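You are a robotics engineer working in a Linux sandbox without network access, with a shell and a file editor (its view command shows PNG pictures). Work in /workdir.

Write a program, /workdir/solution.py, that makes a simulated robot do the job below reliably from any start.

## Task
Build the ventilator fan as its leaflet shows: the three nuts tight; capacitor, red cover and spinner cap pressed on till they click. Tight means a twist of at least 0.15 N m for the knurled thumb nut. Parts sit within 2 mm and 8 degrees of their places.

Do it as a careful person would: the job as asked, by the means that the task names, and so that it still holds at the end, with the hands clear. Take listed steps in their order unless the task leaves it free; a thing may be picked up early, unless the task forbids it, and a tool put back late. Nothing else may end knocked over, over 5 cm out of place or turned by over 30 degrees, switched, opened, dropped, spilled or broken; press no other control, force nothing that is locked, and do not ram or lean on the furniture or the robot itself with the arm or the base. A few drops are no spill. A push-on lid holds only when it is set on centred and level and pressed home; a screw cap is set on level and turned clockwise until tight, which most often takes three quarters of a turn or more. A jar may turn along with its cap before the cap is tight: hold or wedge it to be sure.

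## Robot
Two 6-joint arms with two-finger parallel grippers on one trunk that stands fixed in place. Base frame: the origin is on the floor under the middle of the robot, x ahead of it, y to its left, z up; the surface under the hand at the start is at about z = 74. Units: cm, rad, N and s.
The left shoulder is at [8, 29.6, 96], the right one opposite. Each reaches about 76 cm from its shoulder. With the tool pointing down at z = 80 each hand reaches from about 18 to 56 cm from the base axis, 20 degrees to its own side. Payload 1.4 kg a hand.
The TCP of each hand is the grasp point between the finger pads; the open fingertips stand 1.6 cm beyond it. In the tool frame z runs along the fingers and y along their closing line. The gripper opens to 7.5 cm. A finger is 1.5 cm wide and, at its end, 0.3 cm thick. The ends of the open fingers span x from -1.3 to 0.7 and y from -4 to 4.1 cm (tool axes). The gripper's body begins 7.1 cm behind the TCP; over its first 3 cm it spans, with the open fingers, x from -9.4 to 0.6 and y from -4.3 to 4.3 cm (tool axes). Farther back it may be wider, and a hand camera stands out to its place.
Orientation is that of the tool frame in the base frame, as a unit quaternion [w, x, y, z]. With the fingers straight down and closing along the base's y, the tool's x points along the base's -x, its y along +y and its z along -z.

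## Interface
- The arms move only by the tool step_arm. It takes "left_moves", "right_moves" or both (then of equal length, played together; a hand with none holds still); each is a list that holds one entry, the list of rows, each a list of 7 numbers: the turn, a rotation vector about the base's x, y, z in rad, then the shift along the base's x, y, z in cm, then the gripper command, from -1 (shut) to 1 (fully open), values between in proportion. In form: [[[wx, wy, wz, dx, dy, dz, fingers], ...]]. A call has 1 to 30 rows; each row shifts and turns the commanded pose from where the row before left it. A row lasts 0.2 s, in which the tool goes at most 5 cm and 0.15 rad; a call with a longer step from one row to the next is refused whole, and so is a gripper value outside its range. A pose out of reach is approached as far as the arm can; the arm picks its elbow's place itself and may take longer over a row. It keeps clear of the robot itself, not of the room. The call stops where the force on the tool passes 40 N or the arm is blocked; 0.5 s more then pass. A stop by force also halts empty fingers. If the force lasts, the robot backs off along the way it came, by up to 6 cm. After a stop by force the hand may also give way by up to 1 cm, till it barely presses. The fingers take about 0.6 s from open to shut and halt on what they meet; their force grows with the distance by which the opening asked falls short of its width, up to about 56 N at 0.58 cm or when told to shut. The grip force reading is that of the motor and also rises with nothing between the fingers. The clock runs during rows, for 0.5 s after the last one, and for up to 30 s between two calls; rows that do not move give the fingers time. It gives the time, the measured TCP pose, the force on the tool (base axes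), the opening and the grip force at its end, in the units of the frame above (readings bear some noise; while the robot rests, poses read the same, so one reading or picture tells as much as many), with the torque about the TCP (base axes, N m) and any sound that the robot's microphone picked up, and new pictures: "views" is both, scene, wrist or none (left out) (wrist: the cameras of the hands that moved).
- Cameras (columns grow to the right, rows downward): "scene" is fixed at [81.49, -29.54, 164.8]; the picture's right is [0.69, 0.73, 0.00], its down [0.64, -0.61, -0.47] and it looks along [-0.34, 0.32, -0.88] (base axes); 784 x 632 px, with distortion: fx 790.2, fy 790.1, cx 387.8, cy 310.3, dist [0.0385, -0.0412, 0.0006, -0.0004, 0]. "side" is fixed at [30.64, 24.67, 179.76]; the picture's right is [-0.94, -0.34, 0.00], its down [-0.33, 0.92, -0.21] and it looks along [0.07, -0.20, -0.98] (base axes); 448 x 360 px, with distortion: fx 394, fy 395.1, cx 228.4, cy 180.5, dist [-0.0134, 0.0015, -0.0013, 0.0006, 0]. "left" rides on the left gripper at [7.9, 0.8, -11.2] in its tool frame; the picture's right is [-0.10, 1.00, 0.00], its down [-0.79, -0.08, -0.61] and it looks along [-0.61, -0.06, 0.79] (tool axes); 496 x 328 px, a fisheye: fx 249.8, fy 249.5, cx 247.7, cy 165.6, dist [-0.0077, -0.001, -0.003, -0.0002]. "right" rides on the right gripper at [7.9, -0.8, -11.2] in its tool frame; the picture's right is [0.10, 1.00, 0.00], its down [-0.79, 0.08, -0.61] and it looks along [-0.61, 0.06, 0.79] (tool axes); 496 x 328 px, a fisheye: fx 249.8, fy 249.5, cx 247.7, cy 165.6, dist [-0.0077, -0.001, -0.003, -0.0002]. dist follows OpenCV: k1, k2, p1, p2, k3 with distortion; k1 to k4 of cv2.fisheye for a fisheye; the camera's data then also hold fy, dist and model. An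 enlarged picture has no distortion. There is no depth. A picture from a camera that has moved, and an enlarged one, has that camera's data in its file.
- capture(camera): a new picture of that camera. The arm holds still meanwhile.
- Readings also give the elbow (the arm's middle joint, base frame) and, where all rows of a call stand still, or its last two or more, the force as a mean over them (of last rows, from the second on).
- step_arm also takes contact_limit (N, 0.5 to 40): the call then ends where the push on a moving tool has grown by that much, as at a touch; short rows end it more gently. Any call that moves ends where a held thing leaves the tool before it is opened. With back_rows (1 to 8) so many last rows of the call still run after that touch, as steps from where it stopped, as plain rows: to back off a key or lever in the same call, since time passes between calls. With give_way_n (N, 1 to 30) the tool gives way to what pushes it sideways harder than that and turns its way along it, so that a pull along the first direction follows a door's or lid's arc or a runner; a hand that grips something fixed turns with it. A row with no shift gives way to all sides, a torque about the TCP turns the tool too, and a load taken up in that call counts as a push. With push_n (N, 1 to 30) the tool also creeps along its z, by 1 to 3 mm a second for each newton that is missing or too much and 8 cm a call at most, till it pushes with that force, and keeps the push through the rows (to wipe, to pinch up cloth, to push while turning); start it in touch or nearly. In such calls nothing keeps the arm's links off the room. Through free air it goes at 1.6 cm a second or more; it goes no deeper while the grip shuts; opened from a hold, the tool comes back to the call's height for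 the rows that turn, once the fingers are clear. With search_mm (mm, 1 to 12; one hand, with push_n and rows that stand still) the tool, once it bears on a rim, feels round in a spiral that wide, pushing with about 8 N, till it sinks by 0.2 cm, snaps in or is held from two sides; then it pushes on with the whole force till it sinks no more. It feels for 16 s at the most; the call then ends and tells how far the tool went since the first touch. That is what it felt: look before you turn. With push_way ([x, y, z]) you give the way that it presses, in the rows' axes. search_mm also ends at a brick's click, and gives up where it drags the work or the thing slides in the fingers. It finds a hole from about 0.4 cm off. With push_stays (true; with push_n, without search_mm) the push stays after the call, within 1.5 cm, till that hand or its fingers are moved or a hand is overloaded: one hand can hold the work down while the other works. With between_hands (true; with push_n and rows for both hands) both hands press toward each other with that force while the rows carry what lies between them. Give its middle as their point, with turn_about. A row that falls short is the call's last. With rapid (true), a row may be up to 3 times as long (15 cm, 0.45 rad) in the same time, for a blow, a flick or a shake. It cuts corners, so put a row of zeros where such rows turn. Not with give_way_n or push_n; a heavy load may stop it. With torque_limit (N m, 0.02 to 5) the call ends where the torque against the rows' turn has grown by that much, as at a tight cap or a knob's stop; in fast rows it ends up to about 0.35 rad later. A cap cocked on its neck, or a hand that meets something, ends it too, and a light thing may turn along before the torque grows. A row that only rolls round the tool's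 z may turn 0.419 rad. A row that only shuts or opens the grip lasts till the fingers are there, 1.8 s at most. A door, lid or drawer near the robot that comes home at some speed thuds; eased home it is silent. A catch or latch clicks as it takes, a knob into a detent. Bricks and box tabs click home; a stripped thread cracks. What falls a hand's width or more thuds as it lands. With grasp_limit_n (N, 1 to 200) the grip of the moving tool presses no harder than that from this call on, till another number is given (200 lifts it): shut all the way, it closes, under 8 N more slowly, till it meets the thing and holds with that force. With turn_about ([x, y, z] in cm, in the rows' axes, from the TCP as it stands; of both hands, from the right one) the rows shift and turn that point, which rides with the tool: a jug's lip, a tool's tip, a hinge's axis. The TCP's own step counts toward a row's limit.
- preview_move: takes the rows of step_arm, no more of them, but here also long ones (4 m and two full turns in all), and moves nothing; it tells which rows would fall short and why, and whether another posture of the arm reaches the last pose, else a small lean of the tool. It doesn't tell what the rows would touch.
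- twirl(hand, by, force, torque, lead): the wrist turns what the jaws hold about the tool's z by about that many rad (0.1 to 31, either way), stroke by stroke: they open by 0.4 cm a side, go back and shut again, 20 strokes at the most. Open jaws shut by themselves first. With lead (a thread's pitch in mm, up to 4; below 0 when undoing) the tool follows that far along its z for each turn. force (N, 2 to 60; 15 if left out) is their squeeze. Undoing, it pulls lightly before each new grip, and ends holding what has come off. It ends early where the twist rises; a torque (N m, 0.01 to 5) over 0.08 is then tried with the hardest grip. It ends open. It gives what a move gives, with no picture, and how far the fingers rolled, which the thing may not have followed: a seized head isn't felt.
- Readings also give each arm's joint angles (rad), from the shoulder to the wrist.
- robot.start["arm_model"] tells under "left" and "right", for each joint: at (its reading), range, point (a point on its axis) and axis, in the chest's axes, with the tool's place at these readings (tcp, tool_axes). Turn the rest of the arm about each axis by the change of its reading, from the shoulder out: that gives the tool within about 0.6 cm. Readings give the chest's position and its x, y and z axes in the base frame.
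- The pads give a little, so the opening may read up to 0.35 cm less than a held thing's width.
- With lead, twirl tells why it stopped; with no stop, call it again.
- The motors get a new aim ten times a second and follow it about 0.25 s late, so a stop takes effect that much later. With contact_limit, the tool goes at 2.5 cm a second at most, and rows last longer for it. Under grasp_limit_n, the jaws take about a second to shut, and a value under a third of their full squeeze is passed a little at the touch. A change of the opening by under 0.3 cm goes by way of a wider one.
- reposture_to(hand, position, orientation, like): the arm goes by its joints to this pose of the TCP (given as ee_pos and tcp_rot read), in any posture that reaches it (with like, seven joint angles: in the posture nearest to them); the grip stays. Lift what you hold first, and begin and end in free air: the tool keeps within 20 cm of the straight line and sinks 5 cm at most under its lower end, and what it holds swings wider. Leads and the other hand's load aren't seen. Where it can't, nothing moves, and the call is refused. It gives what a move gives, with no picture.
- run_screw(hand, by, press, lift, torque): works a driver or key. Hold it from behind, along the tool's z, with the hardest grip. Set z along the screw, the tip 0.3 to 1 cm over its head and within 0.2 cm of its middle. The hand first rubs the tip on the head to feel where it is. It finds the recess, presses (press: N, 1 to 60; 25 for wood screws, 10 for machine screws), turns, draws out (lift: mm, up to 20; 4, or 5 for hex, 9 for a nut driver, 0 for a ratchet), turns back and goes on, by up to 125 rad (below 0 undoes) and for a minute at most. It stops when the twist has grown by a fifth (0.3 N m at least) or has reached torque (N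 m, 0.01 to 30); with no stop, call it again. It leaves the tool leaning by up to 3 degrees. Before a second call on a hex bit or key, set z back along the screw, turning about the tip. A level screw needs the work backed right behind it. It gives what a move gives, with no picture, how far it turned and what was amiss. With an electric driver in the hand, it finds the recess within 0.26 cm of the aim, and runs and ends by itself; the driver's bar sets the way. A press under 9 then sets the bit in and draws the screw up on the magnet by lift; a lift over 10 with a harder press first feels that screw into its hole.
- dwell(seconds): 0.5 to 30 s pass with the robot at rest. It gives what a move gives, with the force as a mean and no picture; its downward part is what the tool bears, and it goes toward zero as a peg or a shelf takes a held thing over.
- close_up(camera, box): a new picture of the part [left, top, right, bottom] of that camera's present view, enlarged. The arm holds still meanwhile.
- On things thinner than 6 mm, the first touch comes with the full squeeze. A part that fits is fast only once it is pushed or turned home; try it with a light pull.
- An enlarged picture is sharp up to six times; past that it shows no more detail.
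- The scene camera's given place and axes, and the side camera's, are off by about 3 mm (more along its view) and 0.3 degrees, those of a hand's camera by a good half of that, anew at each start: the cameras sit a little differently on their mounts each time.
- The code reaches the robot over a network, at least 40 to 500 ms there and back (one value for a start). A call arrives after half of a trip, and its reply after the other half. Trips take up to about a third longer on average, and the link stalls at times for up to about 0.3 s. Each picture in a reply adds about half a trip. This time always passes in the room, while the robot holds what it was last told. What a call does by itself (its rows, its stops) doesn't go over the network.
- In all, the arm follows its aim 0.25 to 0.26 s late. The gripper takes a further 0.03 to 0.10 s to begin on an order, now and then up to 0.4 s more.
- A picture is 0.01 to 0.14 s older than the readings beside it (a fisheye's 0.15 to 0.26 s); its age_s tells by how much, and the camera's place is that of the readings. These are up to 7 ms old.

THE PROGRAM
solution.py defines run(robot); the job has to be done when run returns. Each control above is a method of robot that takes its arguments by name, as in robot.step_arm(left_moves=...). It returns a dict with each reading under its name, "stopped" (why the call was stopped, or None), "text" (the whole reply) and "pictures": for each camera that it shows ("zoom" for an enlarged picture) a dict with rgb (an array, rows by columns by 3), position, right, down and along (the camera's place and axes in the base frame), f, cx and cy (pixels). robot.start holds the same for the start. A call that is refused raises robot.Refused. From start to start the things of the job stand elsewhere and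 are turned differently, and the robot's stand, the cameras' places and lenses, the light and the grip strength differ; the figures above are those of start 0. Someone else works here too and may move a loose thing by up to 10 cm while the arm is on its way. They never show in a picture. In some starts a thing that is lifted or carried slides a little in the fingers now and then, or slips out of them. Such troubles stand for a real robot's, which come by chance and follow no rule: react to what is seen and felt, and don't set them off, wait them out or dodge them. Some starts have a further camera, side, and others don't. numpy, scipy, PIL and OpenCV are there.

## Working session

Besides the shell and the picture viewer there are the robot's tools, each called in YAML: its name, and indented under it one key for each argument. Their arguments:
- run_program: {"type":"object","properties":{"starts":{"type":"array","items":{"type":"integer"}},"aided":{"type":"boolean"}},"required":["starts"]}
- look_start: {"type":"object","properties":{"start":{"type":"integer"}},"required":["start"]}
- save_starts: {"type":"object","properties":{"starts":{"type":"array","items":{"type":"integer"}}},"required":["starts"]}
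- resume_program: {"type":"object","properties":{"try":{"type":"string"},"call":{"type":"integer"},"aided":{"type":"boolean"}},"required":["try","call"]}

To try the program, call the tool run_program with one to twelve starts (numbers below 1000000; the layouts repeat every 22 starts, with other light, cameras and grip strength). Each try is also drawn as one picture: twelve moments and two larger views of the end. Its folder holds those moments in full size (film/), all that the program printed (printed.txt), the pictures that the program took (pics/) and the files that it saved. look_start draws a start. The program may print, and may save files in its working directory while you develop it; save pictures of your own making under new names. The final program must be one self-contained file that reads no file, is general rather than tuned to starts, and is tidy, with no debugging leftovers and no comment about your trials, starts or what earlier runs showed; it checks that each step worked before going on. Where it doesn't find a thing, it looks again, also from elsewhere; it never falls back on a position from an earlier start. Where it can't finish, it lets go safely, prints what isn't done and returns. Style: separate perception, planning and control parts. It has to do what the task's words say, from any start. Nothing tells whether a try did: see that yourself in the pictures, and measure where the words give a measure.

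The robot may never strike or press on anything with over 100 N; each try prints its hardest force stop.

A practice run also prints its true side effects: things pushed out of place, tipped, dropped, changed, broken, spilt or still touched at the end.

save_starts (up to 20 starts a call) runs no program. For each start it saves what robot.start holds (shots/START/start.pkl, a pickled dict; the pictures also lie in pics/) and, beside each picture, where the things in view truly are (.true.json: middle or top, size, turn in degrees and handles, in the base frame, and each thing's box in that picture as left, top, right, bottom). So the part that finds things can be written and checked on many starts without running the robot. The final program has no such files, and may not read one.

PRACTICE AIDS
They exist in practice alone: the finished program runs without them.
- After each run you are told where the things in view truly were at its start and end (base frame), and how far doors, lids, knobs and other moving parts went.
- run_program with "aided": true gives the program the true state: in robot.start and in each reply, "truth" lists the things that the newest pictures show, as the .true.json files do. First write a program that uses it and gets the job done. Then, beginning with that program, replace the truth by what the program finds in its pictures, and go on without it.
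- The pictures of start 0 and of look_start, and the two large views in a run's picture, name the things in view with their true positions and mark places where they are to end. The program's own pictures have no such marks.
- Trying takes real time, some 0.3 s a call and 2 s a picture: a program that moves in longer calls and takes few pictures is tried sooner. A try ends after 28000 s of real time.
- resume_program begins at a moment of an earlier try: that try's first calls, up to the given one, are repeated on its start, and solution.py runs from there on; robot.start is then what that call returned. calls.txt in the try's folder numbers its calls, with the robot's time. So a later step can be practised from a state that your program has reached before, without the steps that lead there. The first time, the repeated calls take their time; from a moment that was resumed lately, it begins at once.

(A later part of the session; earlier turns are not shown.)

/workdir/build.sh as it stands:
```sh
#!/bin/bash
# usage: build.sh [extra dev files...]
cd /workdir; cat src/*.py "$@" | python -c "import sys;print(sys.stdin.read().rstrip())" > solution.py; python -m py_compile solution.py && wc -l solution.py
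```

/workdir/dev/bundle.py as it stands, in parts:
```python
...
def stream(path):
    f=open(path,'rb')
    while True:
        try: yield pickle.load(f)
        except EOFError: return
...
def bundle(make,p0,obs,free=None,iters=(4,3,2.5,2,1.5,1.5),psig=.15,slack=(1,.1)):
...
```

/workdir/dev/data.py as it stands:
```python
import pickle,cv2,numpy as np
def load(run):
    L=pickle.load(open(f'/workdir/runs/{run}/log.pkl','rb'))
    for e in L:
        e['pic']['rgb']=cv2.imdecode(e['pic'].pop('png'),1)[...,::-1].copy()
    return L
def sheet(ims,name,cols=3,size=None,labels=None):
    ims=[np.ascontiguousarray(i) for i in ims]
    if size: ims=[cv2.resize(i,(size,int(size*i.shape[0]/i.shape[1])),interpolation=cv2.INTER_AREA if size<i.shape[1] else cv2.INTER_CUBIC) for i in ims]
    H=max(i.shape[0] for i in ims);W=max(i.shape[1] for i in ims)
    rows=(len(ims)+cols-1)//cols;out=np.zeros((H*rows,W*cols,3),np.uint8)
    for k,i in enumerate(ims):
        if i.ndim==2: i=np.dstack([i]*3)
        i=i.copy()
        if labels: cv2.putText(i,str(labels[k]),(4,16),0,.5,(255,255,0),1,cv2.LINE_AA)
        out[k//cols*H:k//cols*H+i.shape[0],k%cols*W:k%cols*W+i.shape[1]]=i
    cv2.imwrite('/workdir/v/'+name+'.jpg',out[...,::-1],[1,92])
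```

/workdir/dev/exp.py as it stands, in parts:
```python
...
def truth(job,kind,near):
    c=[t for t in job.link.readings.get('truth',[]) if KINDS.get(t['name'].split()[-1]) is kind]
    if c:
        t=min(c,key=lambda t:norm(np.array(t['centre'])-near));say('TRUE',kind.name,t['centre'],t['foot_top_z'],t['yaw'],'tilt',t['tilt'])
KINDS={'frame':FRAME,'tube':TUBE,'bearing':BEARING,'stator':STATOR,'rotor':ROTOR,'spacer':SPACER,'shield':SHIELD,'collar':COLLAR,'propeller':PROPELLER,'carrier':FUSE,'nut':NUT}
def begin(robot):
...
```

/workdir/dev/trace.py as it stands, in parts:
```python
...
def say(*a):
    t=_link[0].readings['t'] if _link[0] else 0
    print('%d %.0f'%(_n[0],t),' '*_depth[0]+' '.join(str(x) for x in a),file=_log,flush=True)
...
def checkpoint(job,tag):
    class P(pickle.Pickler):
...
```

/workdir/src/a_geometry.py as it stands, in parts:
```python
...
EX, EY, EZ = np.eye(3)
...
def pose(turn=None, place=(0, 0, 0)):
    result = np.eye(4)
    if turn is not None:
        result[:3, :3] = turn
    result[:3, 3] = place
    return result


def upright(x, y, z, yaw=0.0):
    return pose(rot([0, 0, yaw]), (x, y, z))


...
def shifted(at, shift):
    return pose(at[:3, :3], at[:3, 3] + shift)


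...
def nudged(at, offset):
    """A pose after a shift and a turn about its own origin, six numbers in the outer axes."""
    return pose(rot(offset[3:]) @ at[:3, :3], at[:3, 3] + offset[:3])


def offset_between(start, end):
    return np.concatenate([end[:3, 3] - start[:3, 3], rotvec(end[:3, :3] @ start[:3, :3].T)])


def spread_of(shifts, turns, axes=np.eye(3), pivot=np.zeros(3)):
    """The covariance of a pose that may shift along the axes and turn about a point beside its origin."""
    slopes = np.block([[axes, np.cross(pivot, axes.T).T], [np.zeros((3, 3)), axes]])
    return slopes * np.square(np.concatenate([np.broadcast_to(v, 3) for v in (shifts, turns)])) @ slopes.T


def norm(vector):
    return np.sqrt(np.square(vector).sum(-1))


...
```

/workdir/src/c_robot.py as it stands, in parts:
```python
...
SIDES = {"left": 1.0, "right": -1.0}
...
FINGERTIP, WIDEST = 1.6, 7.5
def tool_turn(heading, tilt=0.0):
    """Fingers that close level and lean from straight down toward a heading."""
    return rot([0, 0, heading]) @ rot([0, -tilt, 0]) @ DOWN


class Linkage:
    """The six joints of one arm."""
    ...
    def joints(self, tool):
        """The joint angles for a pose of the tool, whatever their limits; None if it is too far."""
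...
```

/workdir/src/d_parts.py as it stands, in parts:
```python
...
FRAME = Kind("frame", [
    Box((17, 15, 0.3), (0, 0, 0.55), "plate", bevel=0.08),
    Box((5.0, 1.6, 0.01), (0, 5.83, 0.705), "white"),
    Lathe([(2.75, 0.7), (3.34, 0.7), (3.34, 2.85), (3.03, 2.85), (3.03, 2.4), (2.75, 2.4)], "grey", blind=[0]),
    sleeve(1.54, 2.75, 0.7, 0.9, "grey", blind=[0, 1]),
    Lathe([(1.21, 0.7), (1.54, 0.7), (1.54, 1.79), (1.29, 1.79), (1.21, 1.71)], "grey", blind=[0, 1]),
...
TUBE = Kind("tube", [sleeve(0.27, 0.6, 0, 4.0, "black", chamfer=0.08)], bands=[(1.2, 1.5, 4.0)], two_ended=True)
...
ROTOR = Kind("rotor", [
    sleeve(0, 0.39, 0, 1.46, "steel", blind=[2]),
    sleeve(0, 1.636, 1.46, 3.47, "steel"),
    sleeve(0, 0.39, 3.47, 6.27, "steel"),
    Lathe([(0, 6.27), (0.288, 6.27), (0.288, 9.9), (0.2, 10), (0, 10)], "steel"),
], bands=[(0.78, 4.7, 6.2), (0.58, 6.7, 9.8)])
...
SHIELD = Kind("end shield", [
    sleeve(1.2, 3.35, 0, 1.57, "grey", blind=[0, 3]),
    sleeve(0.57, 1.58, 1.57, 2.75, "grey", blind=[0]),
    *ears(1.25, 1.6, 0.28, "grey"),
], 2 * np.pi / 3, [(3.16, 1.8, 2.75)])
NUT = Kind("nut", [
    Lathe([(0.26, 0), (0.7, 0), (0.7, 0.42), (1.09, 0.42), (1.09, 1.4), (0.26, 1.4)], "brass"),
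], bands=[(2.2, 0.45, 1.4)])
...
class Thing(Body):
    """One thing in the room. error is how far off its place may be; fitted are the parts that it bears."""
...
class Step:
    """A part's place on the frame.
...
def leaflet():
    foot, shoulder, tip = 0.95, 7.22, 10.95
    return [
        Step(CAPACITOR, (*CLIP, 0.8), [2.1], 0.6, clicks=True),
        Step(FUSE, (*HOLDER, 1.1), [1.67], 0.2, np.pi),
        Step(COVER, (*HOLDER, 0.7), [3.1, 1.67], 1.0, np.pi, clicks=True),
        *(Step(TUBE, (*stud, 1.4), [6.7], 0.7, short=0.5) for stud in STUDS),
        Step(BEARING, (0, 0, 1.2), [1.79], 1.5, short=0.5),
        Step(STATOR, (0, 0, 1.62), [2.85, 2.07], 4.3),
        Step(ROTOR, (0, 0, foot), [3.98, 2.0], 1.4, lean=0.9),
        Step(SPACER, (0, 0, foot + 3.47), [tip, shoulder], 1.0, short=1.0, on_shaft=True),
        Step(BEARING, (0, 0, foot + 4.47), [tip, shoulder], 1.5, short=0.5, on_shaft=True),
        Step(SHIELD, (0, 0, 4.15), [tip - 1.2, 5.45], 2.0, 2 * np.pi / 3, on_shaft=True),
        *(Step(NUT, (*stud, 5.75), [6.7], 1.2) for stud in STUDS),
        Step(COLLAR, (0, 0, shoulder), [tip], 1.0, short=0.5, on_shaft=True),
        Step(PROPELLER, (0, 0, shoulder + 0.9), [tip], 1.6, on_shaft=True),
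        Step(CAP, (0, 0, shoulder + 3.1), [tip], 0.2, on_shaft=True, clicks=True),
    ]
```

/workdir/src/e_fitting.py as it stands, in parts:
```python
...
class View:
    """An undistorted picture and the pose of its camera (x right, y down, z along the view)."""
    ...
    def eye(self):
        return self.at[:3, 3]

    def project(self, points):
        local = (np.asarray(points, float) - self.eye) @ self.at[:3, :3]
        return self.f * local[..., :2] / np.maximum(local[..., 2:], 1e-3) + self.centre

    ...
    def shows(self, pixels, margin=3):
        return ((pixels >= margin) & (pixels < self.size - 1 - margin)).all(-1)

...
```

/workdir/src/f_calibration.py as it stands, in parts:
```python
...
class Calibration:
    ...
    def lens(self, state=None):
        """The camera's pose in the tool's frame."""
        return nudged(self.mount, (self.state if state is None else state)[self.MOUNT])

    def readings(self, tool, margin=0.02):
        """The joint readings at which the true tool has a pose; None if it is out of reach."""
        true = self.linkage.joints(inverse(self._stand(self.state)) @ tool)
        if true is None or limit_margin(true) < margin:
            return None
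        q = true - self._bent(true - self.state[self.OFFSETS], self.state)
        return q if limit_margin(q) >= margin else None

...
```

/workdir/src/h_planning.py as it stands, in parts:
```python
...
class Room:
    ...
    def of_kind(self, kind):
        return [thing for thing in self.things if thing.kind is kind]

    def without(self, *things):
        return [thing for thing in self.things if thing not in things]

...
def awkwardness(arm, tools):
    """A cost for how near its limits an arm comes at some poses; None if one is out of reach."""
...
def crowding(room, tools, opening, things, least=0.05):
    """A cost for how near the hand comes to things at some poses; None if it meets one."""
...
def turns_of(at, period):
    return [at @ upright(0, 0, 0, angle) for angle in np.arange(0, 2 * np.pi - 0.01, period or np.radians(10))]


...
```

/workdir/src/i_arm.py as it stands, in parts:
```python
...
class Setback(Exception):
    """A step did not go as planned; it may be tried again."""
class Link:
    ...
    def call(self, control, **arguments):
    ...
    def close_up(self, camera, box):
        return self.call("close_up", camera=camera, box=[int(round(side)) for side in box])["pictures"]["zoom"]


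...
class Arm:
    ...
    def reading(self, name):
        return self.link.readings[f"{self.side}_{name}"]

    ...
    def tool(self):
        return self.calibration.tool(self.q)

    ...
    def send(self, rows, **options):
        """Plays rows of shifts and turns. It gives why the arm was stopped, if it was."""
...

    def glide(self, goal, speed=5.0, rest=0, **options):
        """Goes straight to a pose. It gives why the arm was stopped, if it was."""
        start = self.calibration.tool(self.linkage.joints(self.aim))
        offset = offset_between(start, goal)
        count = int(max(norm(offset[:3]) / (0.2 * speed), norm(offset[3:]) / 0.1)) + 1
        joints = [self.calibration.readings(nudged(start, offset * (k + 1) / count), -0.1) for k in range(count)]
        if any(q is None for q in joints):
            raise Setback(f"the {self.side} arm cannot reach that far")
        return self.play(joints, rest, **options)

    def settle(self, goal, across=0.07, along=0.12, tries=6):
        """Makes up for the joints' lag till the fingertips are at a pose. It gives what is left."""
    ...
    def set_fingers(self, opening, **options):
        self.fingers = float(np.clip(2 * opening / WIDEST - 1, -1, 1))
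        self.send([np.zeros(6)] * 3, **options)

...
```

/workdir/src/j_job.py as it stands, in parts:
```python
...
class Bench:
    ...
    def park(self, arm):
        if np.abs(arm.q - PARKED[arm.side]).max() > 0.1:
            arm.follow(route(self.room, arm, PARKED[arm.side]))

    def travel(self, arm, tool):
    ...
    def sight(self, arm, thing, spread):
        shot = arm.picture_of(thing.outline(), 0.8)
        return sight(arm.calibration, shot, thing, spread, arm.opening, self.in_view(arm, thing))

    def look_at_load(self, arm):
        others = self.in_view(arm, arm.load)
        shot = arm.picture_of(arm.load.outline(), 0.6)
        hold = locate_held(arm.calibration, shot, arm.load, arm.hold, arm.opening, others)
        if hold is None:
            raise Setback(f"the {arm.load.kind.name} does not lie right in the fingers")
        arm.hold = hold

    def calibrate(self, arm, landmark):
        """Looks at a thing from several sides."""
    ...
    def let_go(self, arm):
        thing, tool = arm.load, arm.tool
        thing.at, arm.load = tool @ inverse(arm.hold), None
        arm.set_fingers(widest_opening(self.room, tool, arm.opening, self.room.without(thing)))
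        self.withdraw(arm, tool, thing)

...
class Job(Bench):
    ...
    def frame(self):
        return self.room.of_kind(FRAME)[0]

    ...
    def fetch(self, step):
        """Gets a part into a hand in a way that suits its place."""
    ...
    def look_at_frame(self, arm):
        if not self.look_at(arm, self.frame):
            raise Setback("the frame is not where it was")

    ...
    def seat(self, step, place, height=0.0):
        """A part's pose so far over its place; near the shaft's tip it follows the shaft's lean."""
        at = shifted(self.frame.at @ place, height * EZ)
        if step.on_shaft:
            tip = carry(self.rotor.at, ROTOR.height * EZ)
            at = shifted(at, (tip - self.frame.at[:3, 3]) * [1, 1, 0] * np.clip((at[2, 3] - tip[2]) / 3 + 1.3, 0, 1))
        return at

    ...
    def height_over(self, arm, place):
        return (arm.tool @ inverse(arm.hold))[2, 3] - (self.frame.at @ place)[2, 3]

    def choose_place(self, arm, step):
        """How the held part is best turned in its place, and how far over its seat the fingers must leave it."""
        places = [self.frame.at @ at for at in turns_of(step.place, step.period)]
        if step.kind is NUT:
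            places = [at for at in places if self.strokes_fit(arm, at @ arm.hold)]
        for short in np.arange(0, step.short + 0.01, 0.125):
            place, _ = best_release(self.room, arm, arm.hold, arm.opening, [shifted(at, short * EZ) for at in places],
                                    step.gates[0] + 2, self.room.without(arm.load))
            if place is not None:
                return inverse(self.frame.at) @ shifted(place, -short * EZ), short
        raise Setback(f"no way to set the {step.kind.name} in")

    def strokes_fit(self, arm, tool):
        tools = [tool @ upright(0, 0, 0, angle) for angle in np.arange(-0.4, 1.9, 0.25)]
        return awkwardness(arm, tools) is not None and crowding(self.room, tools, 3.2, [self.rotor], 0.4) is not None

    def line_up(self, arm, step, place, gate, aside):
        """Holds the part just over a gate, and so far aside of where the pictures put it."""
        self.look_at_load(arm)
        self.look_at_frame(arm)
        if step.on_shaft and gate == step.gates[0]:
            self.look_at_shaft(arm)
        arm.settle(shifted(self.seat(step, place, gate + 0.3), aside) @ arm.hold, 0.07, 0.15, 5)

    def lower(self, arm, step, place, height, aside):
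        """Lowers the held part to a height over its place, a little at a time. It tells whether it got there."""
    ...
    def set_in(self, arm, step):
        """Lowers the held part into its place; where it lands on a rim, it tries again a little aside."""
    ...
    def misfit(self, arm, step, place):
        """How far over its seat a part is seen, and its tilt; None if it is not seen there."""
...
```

```bash
cd /workdir; export OPENBLAS_NUM_THREADS=1; cat > /tmp/j.py <<'E'
exec(open('/workdir/dev/bundle.py').read())
def jac(L,q):
    t=L.tool(q);return np.column_stack([offset_between(t,L.tool(q+1e-6*e))/1e-6 for e in np.eye(6)])*np.array([.01]*3+[1]*3)[:,None]
run,h,a,b=sys.argv[1],sys.argv[2],int(sys.argv[3]),int(sys.argv[4])
R=list(stream(f'/workdir/runs/{run}/replies.pkl'))
L=Linkage(h,R[0][2]['chest position']);cmd=None
np.set_printoptions(precision=1,formatter={'float':lambda x:'%5.1f'%x})
pq=None
for n,(c,k,r) in enumerate(R,1):
    if c!='step_arm': continue
    q=np.delete(r[h+'_joint angles'],2)
    if h+'_moves' not in k: continue
    if cmd is None or r['stopped']: cmd=L.tool(q);continue
    m=np.array(k[h+'_moves'][0])
    for row in m: cmd=nudged(cmd,np.r_[row[3:6],row[:3]])
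    qc=L.joints(cmd)
    if a<=n<=b:
        tau=jac(L,q).T@np.r_[r[h+'_ft_force'],r[h+'_wrist_torque']]
        print(n,'dqc',1000*(qc-pqc),'dq',1000*(q-pq),'lag',1000*(qc-q),'tau',tau[1:4],'T',np.array(r[h+'_wrist_torque'][:2]))
    pq,pqc=q,qc
E
python /tmp/j.py 010_start44 left 63 82;python /tmp/j.py 010_start44 left 102 124
```

```text
63 dqc [  0.0   7.9  15.6 -23.5   0.0   0.0] dq [  0.0   7.0  18.0 -22.0   0.0   2.0] lag [  3.9 -21.7  42.7 -32.1   4.6  11.7] tau [ -0.4  -0.2   0.1] T [  0.0   0.1]
66 dqc [ -2.7   1.7  22.1 -25.0   0.0  -0.8] dq [  0.0   5.0  19.0 -23.0   0.0   0.0] lag [  1.1 -25.1  45.8 -34.1   4.7  10.9] tau [ -0.5  -0.0   0.3] T [  0.1   0.0]
67 dqc [  3.3   5.6   9.0 -13.1   0.9   5.1] dq [  2.0   2.0  12.0 -17.0   0.0   0.0] lag [  2.4 -21.5  42.8 -30.3   5.6  16.0] tau [ -0.5  -0.6  -0.2] T [  0.1   0.0]
68 dqc [  1.9   4.1   0.7  -1.2   0.9   5.1] dq [  3.0   5.0  12.0  -9.0   3.0  11.0] lag [  1.4 -22.4  31.5 -22.4   3.5  10.1] tau [  0.9   3.2   2.5] T [ -0.0  -0.1]
69 dqc [ -0.2   0.7  -7.8   5.3  -1.5  -2.6] dq [ -1.0   2.0  -9.0   3.0   0.0   0.0] lag [  2.1 -23.6  32.7 -20.1   1.9   7.6] tau [  0.2   0.6   0.4] T [ -0.0  -0.0]
70 dqc [  0.0  19.4  26.0 -45.3   0.0   0.0] dq [  1.0   8.0   2.0 -15.0   0.0   0.0] lag [  1.2 -12.3  56.8 -50.4   1.9   7.6] tau [ -1.8  -0.9   0.2] T [  0.0  -0.1]
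71 dqc [  0.0  -0.0   0.0   0.0   0.0   0.0] dq [  0.0  -3.0   5.0  -6.0   0.0   1.0] lag [  1.2  -9.3  51.8 -44.4   1.9   6.6] tau [ -2.5  -2.3  -0.6] T [  0.1   0.1]
72 dqc [  0.0   0.0   0.0   0.0   0.0   0.0] dq [  0.0   3.0  -7.0   6.0   0.0   0.0] lag [  1.2 -12.3  58.8 -50.4   1.9   6.6] tau [ -2.0  -1.8  -0.4] T [  0.1   0.1]
73 dqc [ -0.1 -36.5 -55.4  91.6  -0.0  -0.1] dq [  0.0 -15.0 -26.0  57.0   0.0  -1.0] lag [  1.1 -33.7  29.4 -15.8   1.9   7.5] tau [  1.6   1.4   0.3] T [ -0.1  -0.1]
74 dqc [  0.0   9.5  17.2 -26.6   0.0   0.0] dq [  0.0   1.0   9.0 -19.0   0.0   0.0] lag [  1.1 -25.2  37.6 -23.4   1.9   7.5] tau [ -0.1  -0.3  -0.2] T [ -0.0   0.0]
77 dqc [  2.2   6.0  14.7 -22.3   0.1   0.2] dq [  2.0   2.0  14.0 -21.0   0.0   1.0] lag [  1.3 -21.3  38.3 -24.7   2.1   6.7] tau [ -0.4  -0.2   0.1] T [  0.0   0.0]
78 dqc [ -0.2   1.0   2.2   0.1  -1.4  -3.2] dq [  0.0   2.0   5.0  -2.0   0.0  -5.0] lag [  1.1 -22.2  35.5 -22.6   0.7   8.5] tau [  0.5   1.0   0.7] T [  0.0  -0.0]
79 dqc [  0.0  19.0  25.1 -44.0   0.0   0.0] dq [  2.0  16.0  18.0 -35.0   0.0   2.0] lag [ -0.8 -19.2  42.6 -31.6   0.7   6.6] tau [ -0.2  -0.1   0.1] T [  0.0   0.1]
80 dqc [  0.1  31.5  31.1 -62.4   0.0   0.1] dq [  0.0  31.0  33.0 -64.0   0.0   0.0] lag [ -0.8 -18.6  40.7 -30.0   0.7   6.7] tau [ -0.2   0.1   0.2] T [  0.0   0.0]
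81 dqc [  0.1  35.7  24.6 -60.0   0.0   0.1] dq [  0.0  37.0  23.0 -59.0   0.0   0.0] lag [ -0.7 -20.0  42.3 -31.0   0.7   6.7] tau [ -0.7  -0.8  -0.3] T [  0.0   0.1]
82 dqc [  0.0  10.2   5.5 -15.6   0.0   0.0] dq [  0.0   8.0   5.0 -13.0   0.0   0.0] lag [ -0.7 -17.8  42.8 -33.6   0.7   6.7] tau [ -0.9  -0.4  -0.0] T [ -0.1  -0.1]
102 dqc [ -4.6 -16.4  52.1 -47.1  -3.1  -1.0] dq [ -2.0 -12.0  56.0 -47.0  -4.0   0.0] lag [ -4.9 -46.8  78.7 -48.2  -9.0   3.3] tau [ -2.4  -4.1  -4.0] T [  0.1   0.1]
103 dqc [  4.7  -5.7  22.8 -18.5   8.7   2.8] dq [  4.0  -9.0  31.0 -21.0   9.0   2.0] lag [ -4.2 -43.6  70.4 -45.7  -9.3   4.1] tau [  2.7   4.3   3.9] T [ -0.1  -0.0]
104 dqc [  1.9  -0.4   3.3  -4.9   2.3   1.6] dq [ -2.0  -5.0   9.0 -16.0  -4.0  -2.0] lag [ -0.3 -39.0  64.8 -34.7  -3.0   7.7] tau [ -1.4  -3.5  -3.7] T [  0.1   0.1]
105 dqc [  3.3   2.8  -2.6   6.2   5.3   3.0] dq [  3.0   4.0  -9.0   9.0   7.0   4.0] lag [  0.0 -40.2  71.1 -37.5  -4.7   6.7] tau [  0.7   1.1   1.0] T [ -0.0  -0.0]
106 dqc [  1.2   0.5   2.8   0.3   0.2   0.3] dq [  0.0   0.0   7.0  -3.0   0.0   0.0] lag [  1.2 -39.8  66.9 -34.1  -4.5   7.0] tau [ -0.8  -0.9  -0.6] T [ -0.0   0.0]
107 dqc [  1.2   0.2  -1.5   2.2   0.2   0.3] dq [  0.0   0.0   0.0   0.0   0.0   0.0] lag [  2.5 -39.5  65.4 -32.0  -4.3   7.3] tau [ -0.3  -0.7  -0.7] T [ -0.0   0.0]
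108 dqc [  0.1   4.2  45.3 -49.5   0.0   0.1] dq [  2.0 -13.0  40.0 -30.0   0.0   0.0] lag [  0.5 -22.3  70.7 -51.5  -4.3   7.3] tau [ -3.4  -3.8  -2.6] T [ -0.1   0.1]
109 dqc [ -0.0   0.0   0.0   0.0   0.0  -0.0] dq [  2.0  -8.0  18.0 -12.0   6.0   3.0] lag [ -1.5 -14.3  52.7 -39.5 -10.3   4.3] tau [  0.0   1.3   1.7] T [ -0.0   0.0]
110 dqc [ -0.0   0.0  -0.0   0.0   0.0  -0.0] dq [  2.0   0.0   0.0  -2.0   3.0   0.0] lag [ -3.5 -14.3  52.7 -37.5 -13.3   4.3] tau [ -1.8  -1.7  -0.9] T [  0.1   0.1]
111 dqc [ -0.1  -3.1 -102.8 105.9  -0.0  -0.1] dq [  0.0  12.0 -98.0  87.0   0.0  -2.0] lag [ -3.6 -29.5  47.9 -18.5 -13.3   6.2] tau [  1.8   2.5   2.1] T [ -0.1  -0.1]
112 dqc [  0.0  -1.4  34.3 -33.0   0.0   0.0] dq [ -2.0   2.0  35.0 -24.0   0.0   0.0] lag [ -1.6 -32.8  47.2 -27.5 -13.3   6.2] tau [ -0.6  -0.7  -0.5] T [  0.0  -0.0]
115 dqc [  0.7   0.4  21.3 -20.4  -2.7  -1.2] dq [  2.0   1.0  19.0 -19.0   0.0   2.0] lag [ -2.9 -33.4  49.6 -28.9 -16.0   3.1] tau [ -1.1  -1.7  -1.5] T [  0.1   0.0]
116 dqc [ -2.6   4.3 -11.8   3.9  -8.1  -2.4] dq [ -2.0   0.0 -17.0   1.0 -12.0  -2.0] lag [ -3.5 -29.1  54.7 -26.0 -12.1   2.7] tau [  0.7   1.3   1.2] T [  0.0  -0.0]
117 dqc [ -1.2   4.7  -1.2   3.9   0.5  -1.3] dq [  0.0   0.0   7.0  -1.0   2.0   2.0] lag [ -4.7 -24.4  46.6 -21.0 -13.6  -0.6] tau [ -0.9  -0.8  -0.4] T [  0.0   0.0]
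118 dqc [ -1.2   4.6  -5.8   4.5  -1.0  -2.6] dq [  0.0  13.0 -21.0  12.0   0.0  -7.0] lag [ -5.8 -32.8  61.7 -28.5 -14.6   3.8] tau [  1.2   1.7   1.5] T [ -0.1   0.0]
119 dqc [ -1.2  -4.2   8.3  -3.7  -0.9   2.3] dq [ -4.0   0.0   5.0   3.0  -4.0   0.0] lag [ -3.0 -37.0  65.0 -35.3 -11.5   6.1] tau [  2.6   4.1   3.8] T [ -0.1  -0.1]
120 dqc [  1.7  -4.4   5.2  -6.1   1.8   2.2] dq [  2.0   1.0  -9.0   2.0  -2.0   0.0] lag [ -3.3 -42.4  79.2 -43.3  -7.7   8.3] tau [  1.7   2.6   2.3] T [ -0.0  -0.0]
121 dqc [  0.1   3.6  42.5 -46.1   0.0   0.1] dq [  2.0   4.0  51.0 -52.0   2.0   2.0] lag [ -5.3 -42.8  70.7 -37.5  -9.7   6.3] tau [  0.1  -0.4  -0.6] T [  0.1   0.1]
122 dqc [  0.1  13.0  54.7 -67.7   0.0   0.1] dq [ -2.0   2.0  61.0 -67.0   0.0   0.0] lag [ -3.2 -31.8  64.4 -38.1  -9.7   6.4] tau [ -0.4  -0.3  -0.1] T [  0.0   0.0]
123 dqc [  0.1  20.2  41.2 -61.3   0.0   0.1] dq [  2.0  10.0  56.0 -70.0   0.0   0.0] lag [ -5.1 -21.5  49.6 -29.5  -9.7   6.5] tau [ -0.3  -0.2  -0.1] T [  0.1  -0.0]
124 dqc [  0.0   8.0  10.9 -18.9   0.0   0.0] dq [  0.0  10.0   5.0 -13.0   0.0   0.0] lag [ -5.0 -23.6  55.5 -35.3  -9.7   6.5] tau [ -0.2  -0.1   0.0] T [  0.0  -0.0]
```

```bash
cd /workdir; export OPENBLAS_NUM_THREADS=1
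cat > /tmp/m.py <<'E'
exec(open('/workdir/dev/lib.py').read())
ims=[]
for st in (2,3,10,17):
    L=load(f'005_start{st}')
    T=[e['pic'] for e in L if e['tag']=='tile']
    if st==2:
        for t in T: print(t['f'],t['cx'],t['cy'],t['rgb'].shape,t['position'],t['along'])
        print({k:(v if k!='rgb' else v.shape) for k,v in [e['pic'] for e in L if e['tag']=='full'][0].items()})
    # ortho
    x,y=np.meshgrid(np.arange(15,85,1/6.5),np.arange(50,-50,-1/6.5),indexing='ij');P=np.stack([x,y,0*x+74.5],-1)[::-1]
    out=np.zeros(P.shape,np.uint8)
    for t in T:
        v=View(t);px=v.project(P);m=v.shows(px,0);im=cv2.remap(cv2.GaussianBlur(v.rgb,(0,0),1.2),px.astype(np.float32),None,1);out[m]=im[m]
    ims.append(out)
sheet(ims,'m',2)
E
python /tmp/m.py
```

```text
2134.1 741.0 398.7 (636, 784, 3) [ 19.56 -72.   145.96] [ 0.31  0.71 -0.63]
2134.1 741.0 34.8 (636, 784, 3) [ 19.56 -72.   145.96] [ 0.31  0.71 -0.63]
2136.1 741.0 -330.5 (636, 784, 3) [ 19.56 -72.   145.96] [ 0.31  0.71 -0.63]
2130.1 185.8 398.5 (636, 784, 3) [ 19.56 -72.   145.96] [ 0.31  0.71 -0.63]
2130.1 185.8 35.5 (636, 784, 3) [ 19.56 -72.   145.96] [ 0.31  0.71 -0.63]
2132.1 185.8 -329.5 (636, 784, 3) [ 19.56 -72.   145.96] [ 0.31  0.71 -0.63]
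2136.5 -366.7 398.8 (636, 784, 3) [ 19.56 -72.   145.96] [ 0.31  0.71 -0.63]
2140.6 -367.8 34.3 (636, 784, 3) [ 19.56 -72.   145.96] [ 0.31  0.71 -0.63]
2142.1 -367.6 -331.5 (636, 784, 3) [ 19.56 -72.   145.96] [ 0.31  0.71 -0.63]
{'position': array([ 19.56, -72.  , 145.96]), 'right': array([ 0.92, -0.4 ,  0.  ]), 'down': array([-0.25, -0.58, -0.77]), 'along': array([ 0.31,  0.71, -0.63]), 'f': 707.6, 'cx': 387.8, 'cy': 310.3, 'fy': 707.5, 'dist': array([ 0.04, -0.04,  0.  , -0.  ,  0.  ]), 'model': 'radial', 'age_s': 0.045, 'rgb': (632, 784, 3)}
```

View /workdir/v/m.jpg

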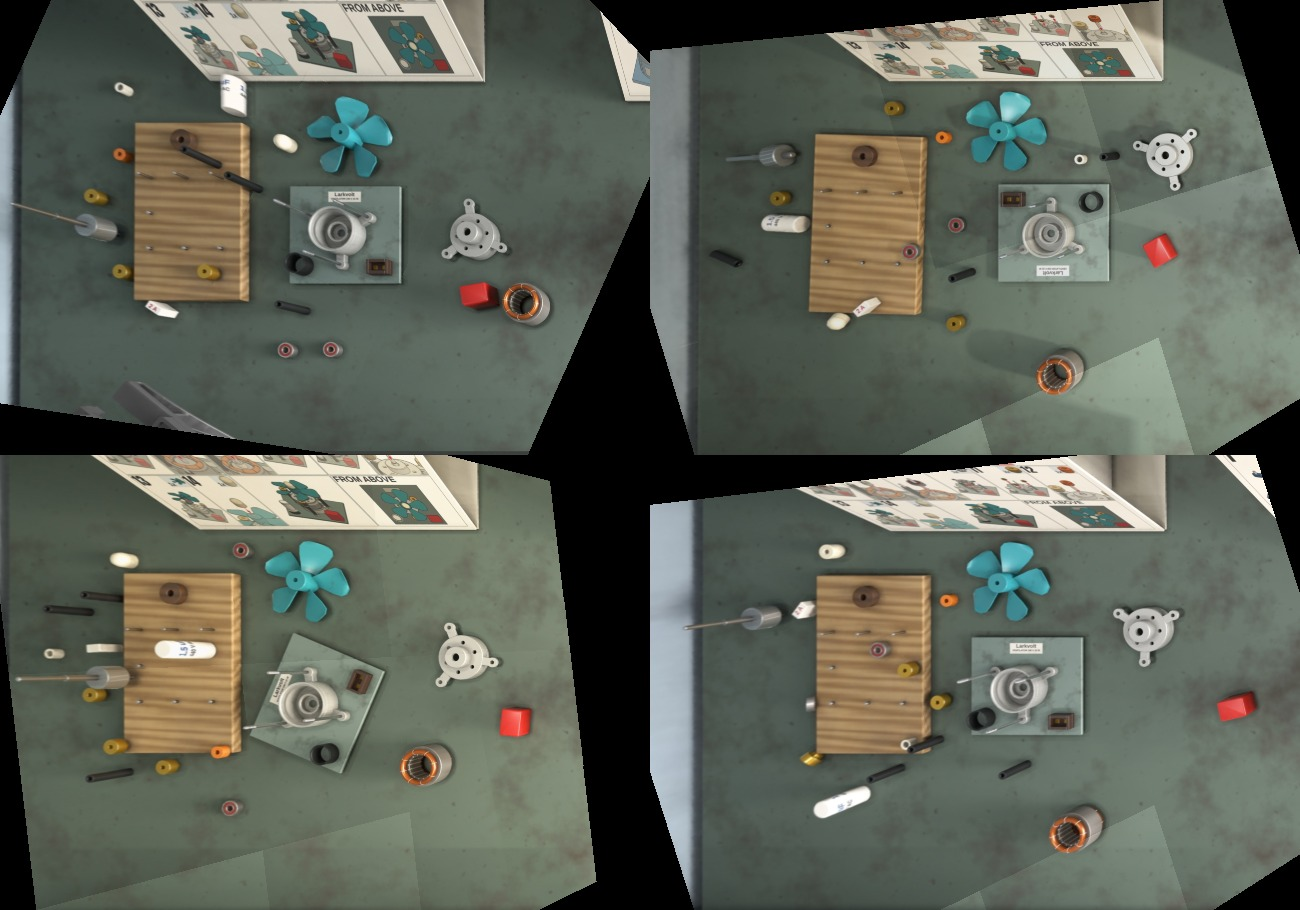

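```bash
cd /workdir; export OPENBLAS_NUM_THREADS=1; python - <<'E'
s=open('src/d_parts.py').read()
s=s.replace("foot, shoulder, tip = 0.95, 7.22, 10.95","foot, shoulder, tip = 1.13, 7.4, 11.13").replace("Step(ROTOR, (0, 0, foot), [3.98, 2.0]","Step(ROTOR, (0, 0, foot), [3.98, 3.2, 2.0]").replace("(0, 0, 4.15), [tip - 1.2, 5.45]","(0, 0, 4.17), [tip - 1.4, 5.45]").replace("(*stud, 5.75)","(*stud, 5.77)")
open('src/d_parts.py','w').write(s)
s=open('src/j_job.py').read()
s=s.replace('''        if step.kind is NUT:
            places = [at for at in places if self.strokes_fit(arm, at @ arm.hold)]
''','''        if step.kind is NUT:
            return self.stroke_range(arm, step)[0], 0.0
''')
a=s.index('    def strokes_fit');b=s.index('    def line_up')
s=s[:a]+'''    def stroke_range(self, arm, step):
        """A nut's place, turned to where a stroke of the hand begins, and how far that stroke can go."""
        places = turns_of(step.place, 0)[::-1]
        things = self.room.without(arm.load)
        tools = [self.frame.at @ at @ arm.hold for at in places]
        free = [awkwardness(arm, [tool, shifted(tool, 3 * EZ)]) is not None
                and crowding(self.room, [tool], 3.2, things) is not None
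                and crowding(self.room, [tool], 3.2, [t for t in things if t.kind is ROTOR], 0.4) is not None
                for tool in tools]
        runs = [len(list(itertools.takewhile(bool, free[k:] + free[:k]))) - 1 for k in range(len(free))]
        first, count = int(np.argmax(runs)), min(max(runs), 17)
        if count < 4:
            raise Setback("no room to turn the nut")
        return places[(first + (max(runs) - count) // 2) % len(places)], count * 2 * np.pi / len(places)

'''+s[b:]
open('src/j_job.py','w').write(s)
s=open('src/i_arm.py').read()
s=s.replace("def glide(self, goal, speed=5.0, rest=0, **options):","def glide(self, goal, speed=5.0, rest=0, spin=0.5, **options):").replace("norm(offset[3:]) / 0.1)) + 1","norm(offset[3:]) / (0.2 * spin))) + 1")
open('src/i_arm.py','w').write(s)
E
cat > dev/exp2.py <<'E'
START=int(os.getcwd().split('start')[-1].split('_')[0])
def refresh(job,kind):
    job.link.call('capture',camera='scene')
    T=[t for t in job.link.readings['truth'] if KINDS.get(t['name'].split()[-1]) is kind];mine=job.room.of_kind(kind)
    new=[t for t in T if all(norm(np.array(t['centre'])-m.middle)>1.8 for m in mine)];lost=[m for m in mine if m not in job.frame.fitted and all(norm(np.array(t['centre'])-m.middle)>1.8 for t in T)]
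    for t in new:
        if lost: m=min(lost,key=lambda m:norm(np.array(t['centre'])-m.middle));m.at=upright(*t['centre'][:2],t['foot_top_z'][0],np.radians(t['yaw']));m.error=.5;say('MOVED',m.kind.name)
def survey_run(robot):
    job=Job(robot);job.room.left=60;log=[]
    def keep(tag,p,**k): log.append(dict(tag=tag,pic={**{a:b for a,b in p.items() if a!='rgb'},'png':cv2.imencode('.png',p['rgb'][...,::-1])[1]},**k))
    for arm in job.arms: job.park(arm)
    r=job.link.call('capture',camera='scene');keep('full',r['pictures']['scene'],truth=r.get('truth'))
    for i in range(3):
        for j in range(3): keep('tile',job.link.close_up('scene',[i*246,j*198,i*246+292,j*198+236]))
    room=job.room;room.things=[Thing(KINDS[t['name'].split()[-1]],upright(*t['centre'][:2],t['foot_top_z'][0],np.radians(t['yaw']))) for t in robot.start['truth'] if t['name'].split()[-1] in KINDS and t['tilt']<5]
    rng=np.random.default_rng(START);res=[]
    for arm in job.arms:
        try:
            job.calibrate(arm,job.frame);sg=SIDES[arm.side]
            for x,y,tilt in ((30,30,.15),(44,30,.3),(42,8,.3),(28,2,.15)):
                job.travel(arm,pose(tool_turn(np.arctan2(sg*y-arm.linkage.base[1],x-6),tilt),(x,sg*y,91)));arm.send([np.zeros(6)])
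                for box in ([84,0,412,328],[0,0,248,248],[248,0,496,248],[124,0,372,248]):
                    p=job.link.close_up(arm.side,box);keep('hand',p,cam=arm.tool@arm.calibration.lens(),tool=arm.tool,box=box)
        except Setback as e: say(e)
    pickle.dump(log,open('log.pkl','wb'))
    for arm in job.arms:
        sg=SIDES[arm.side]
        for x,y in ((30,0),(35,-3),(27,12)):
            for S in rng.permutation(5):
                head=np.arctan2(sg*y-arm.linkage.base[1],x-6)+rng.uniform(-.5,.5)
                goal=pose(tool_turn(head),(x+rng.uniform(-1,1),sg*y+rng.uniform(-1,1),86.5))
                job.travel(arm,pose(tool_turn(0),(27+rng.uniform(-4,4),sg*22,88)))
                E=[];err=lambda h:offset_between(arm.tool,shifted(goal,h*EZ))
                job.travel(arm,shifted(goal,(1.6 if S==0 else 2.4)*EZ));n0=_n[0]
                if S==0:
                    arm.glide(shifted(goal,.9*EZ),rest=1);E.append(arm.settle(shifted(goal,.3*EZ),.07,.15,5))
                    arm.glide(shifted(goal,-.1*EZ),3.0,rest=1);E.append(err(-.1));arm.glide(shifted(goal,-.6*EZ),3.0,rest=1);E.append(err(-.6))
                else:
                    gain,rows,rest,rots={1:(.7,2,1,1),2:(.9,1,0,1),3:(.7,2,0,9),4:(.7,3,2,2)}[S];h=2.4
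                    for k in range(7):
                        e=err(h);c=np.r_[gain*e[:2],(e[2] if k==0 else .5*e[2])-.45,e[3:]*gain*(k<rots)]*(1 if k<6 else np.array([0,0,1,0,0,0]));h-=.45
                        arm.send([c/rows]*rows+[np.zeros(6)]*rest);E.append(err(h))
                res.append(dict(S=S,side=arm.side,at=(x,y),E=np.array(E),calls=_n[0]-n0,head=head))
                pickle.dump(res,open('settle.pkl','wb'))
def nut_state(job,arm,step,place,thing):
    job.look_at_frame(arm);f=job.sight(arm,thing,spread_of([.05,.05,.3],.03));truth(job,NUT,thing.middle);truth(job,FRAME,0)
    if f.score>.17: thing.at=f.at
    h=thing.at[2,3]-job.seat(step,place)[2,3];say('nut height',h);return h
def nut_run(robot):
    job=begin(robot)
    for k,step in enumerate(job.steps):
        if step.kind not in (TUBE,SHIELD,NUT): continue
        step.on_shaft=False
        if step.kind is SHIELD: step.gates=step.gates[1:]
        checkpoint(job,'s%d'%k)
        try:
            for attempt in range(3):
                refresh(job,step.kind)
                try: arm=job.fetch(step);break
                except Setback as e:
                    if attempt==2 or any(a.load for a in job.arms): raise
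                    for a in job.arms: job.park(a)
            thing=arm.load;place=job.set_in(arm,step)
            if step.kind is NUT:
                span=job.stroke_range(arm,step)[1];say('span',span)
                job.lower(arm,step,place,step.gates[0]-.25,np.zeros(3));job.look_at_load(arm);h=job.height_over(arm,place)
                arm.load=None;thing.at=job.seat(step,place,h)
                if START in (0,22):
                    for it in range(6):
                        q0=arm.q;t0=arm.tool;r=job.link.call('twirl',hand=arm.side,by=[1,2.5,12,31,31,31][it],force=15,torque=.25,lead=0.8);arm.aim=arm.linkage.tool(arm.q)
                        say('q',q0,arm.q,'w',arm.opening,'moved',offset_between(t0,arm.tool),'F',arm.reading('ft_force'));job.height_over(arm,place)
                        arm.fingers=2*arm.opening/WIDEST-1;h0=h;h=nut_state(job,arm,step,place,thing)
                        if h<.12 and it>1 and h0-h<.1 or h>1.4 or h<-.5: break
                        arm.fingers=2*3.0/WIDEST-1
                        arm.glide(job.seat(step,place,h+.5)@arm.hold);arm.settle(job.seat(step,place,h)@arm.hold,.08,.1,4)
                else:
                    stops=0
                    for it in range(40):
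                        arm.fingers=2*(2.18-.2)/WIDEST-1 if it else -1
                        if it: arm.send([np.zeros(6)])
                        g=arm.reading('grasp_force');end=job.seat(step,place@upright(0,0,0,-span),h-(.3 if it<3 else 0))@arm.hold
                        st=arm.glide(end,spin=1.6,rapid=True,torque_limit=.15) if not stops else arm.glide(end,spin=.4,torque_limit=.28)
                        say('stroke',it,'grip',g,arm.reading('grasp_force'),arm.opening,'err',offset_between(arm.tool,end),'T',arm.reading('wrist_torque'),'F',arm.reading('ft_force'))
                        stops+=bool(st)
                        arm.set_fingers(3.0);back=job.seat(step,place,h)@arm.hold;arm.glide(back,spin=2.0,rapid=True);say('back',offset_between(arm.tool,back))
                        if it%3==0 or st:
                            h=nut_state(job,arm,step,place,thing);back=job.seat(step,place,h)@arm.hold;arm.settle(back,.15,.12,2)
                            if h>1.4 or h<-.5: break
                        if stops>=3 or stops and not st and h<.15 and it%3==0: break
                arm.load=thing
            job.let_go(arm);step.thing=thing;job.frame.fitted.append(thing)
            m=job.misfit(arm,step,place);truth(job,step.kind,thing.middle)
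        except Setback as e:
            print(e);break
    for arm in job.arms: job.park(arm)
def run(robot): (nut_run if START%22==0 else survey_run)(robot)
E
./build.sh dev/trace.py dev/exp.py dev/exp2.py
```

```text
1793 solution.py
```

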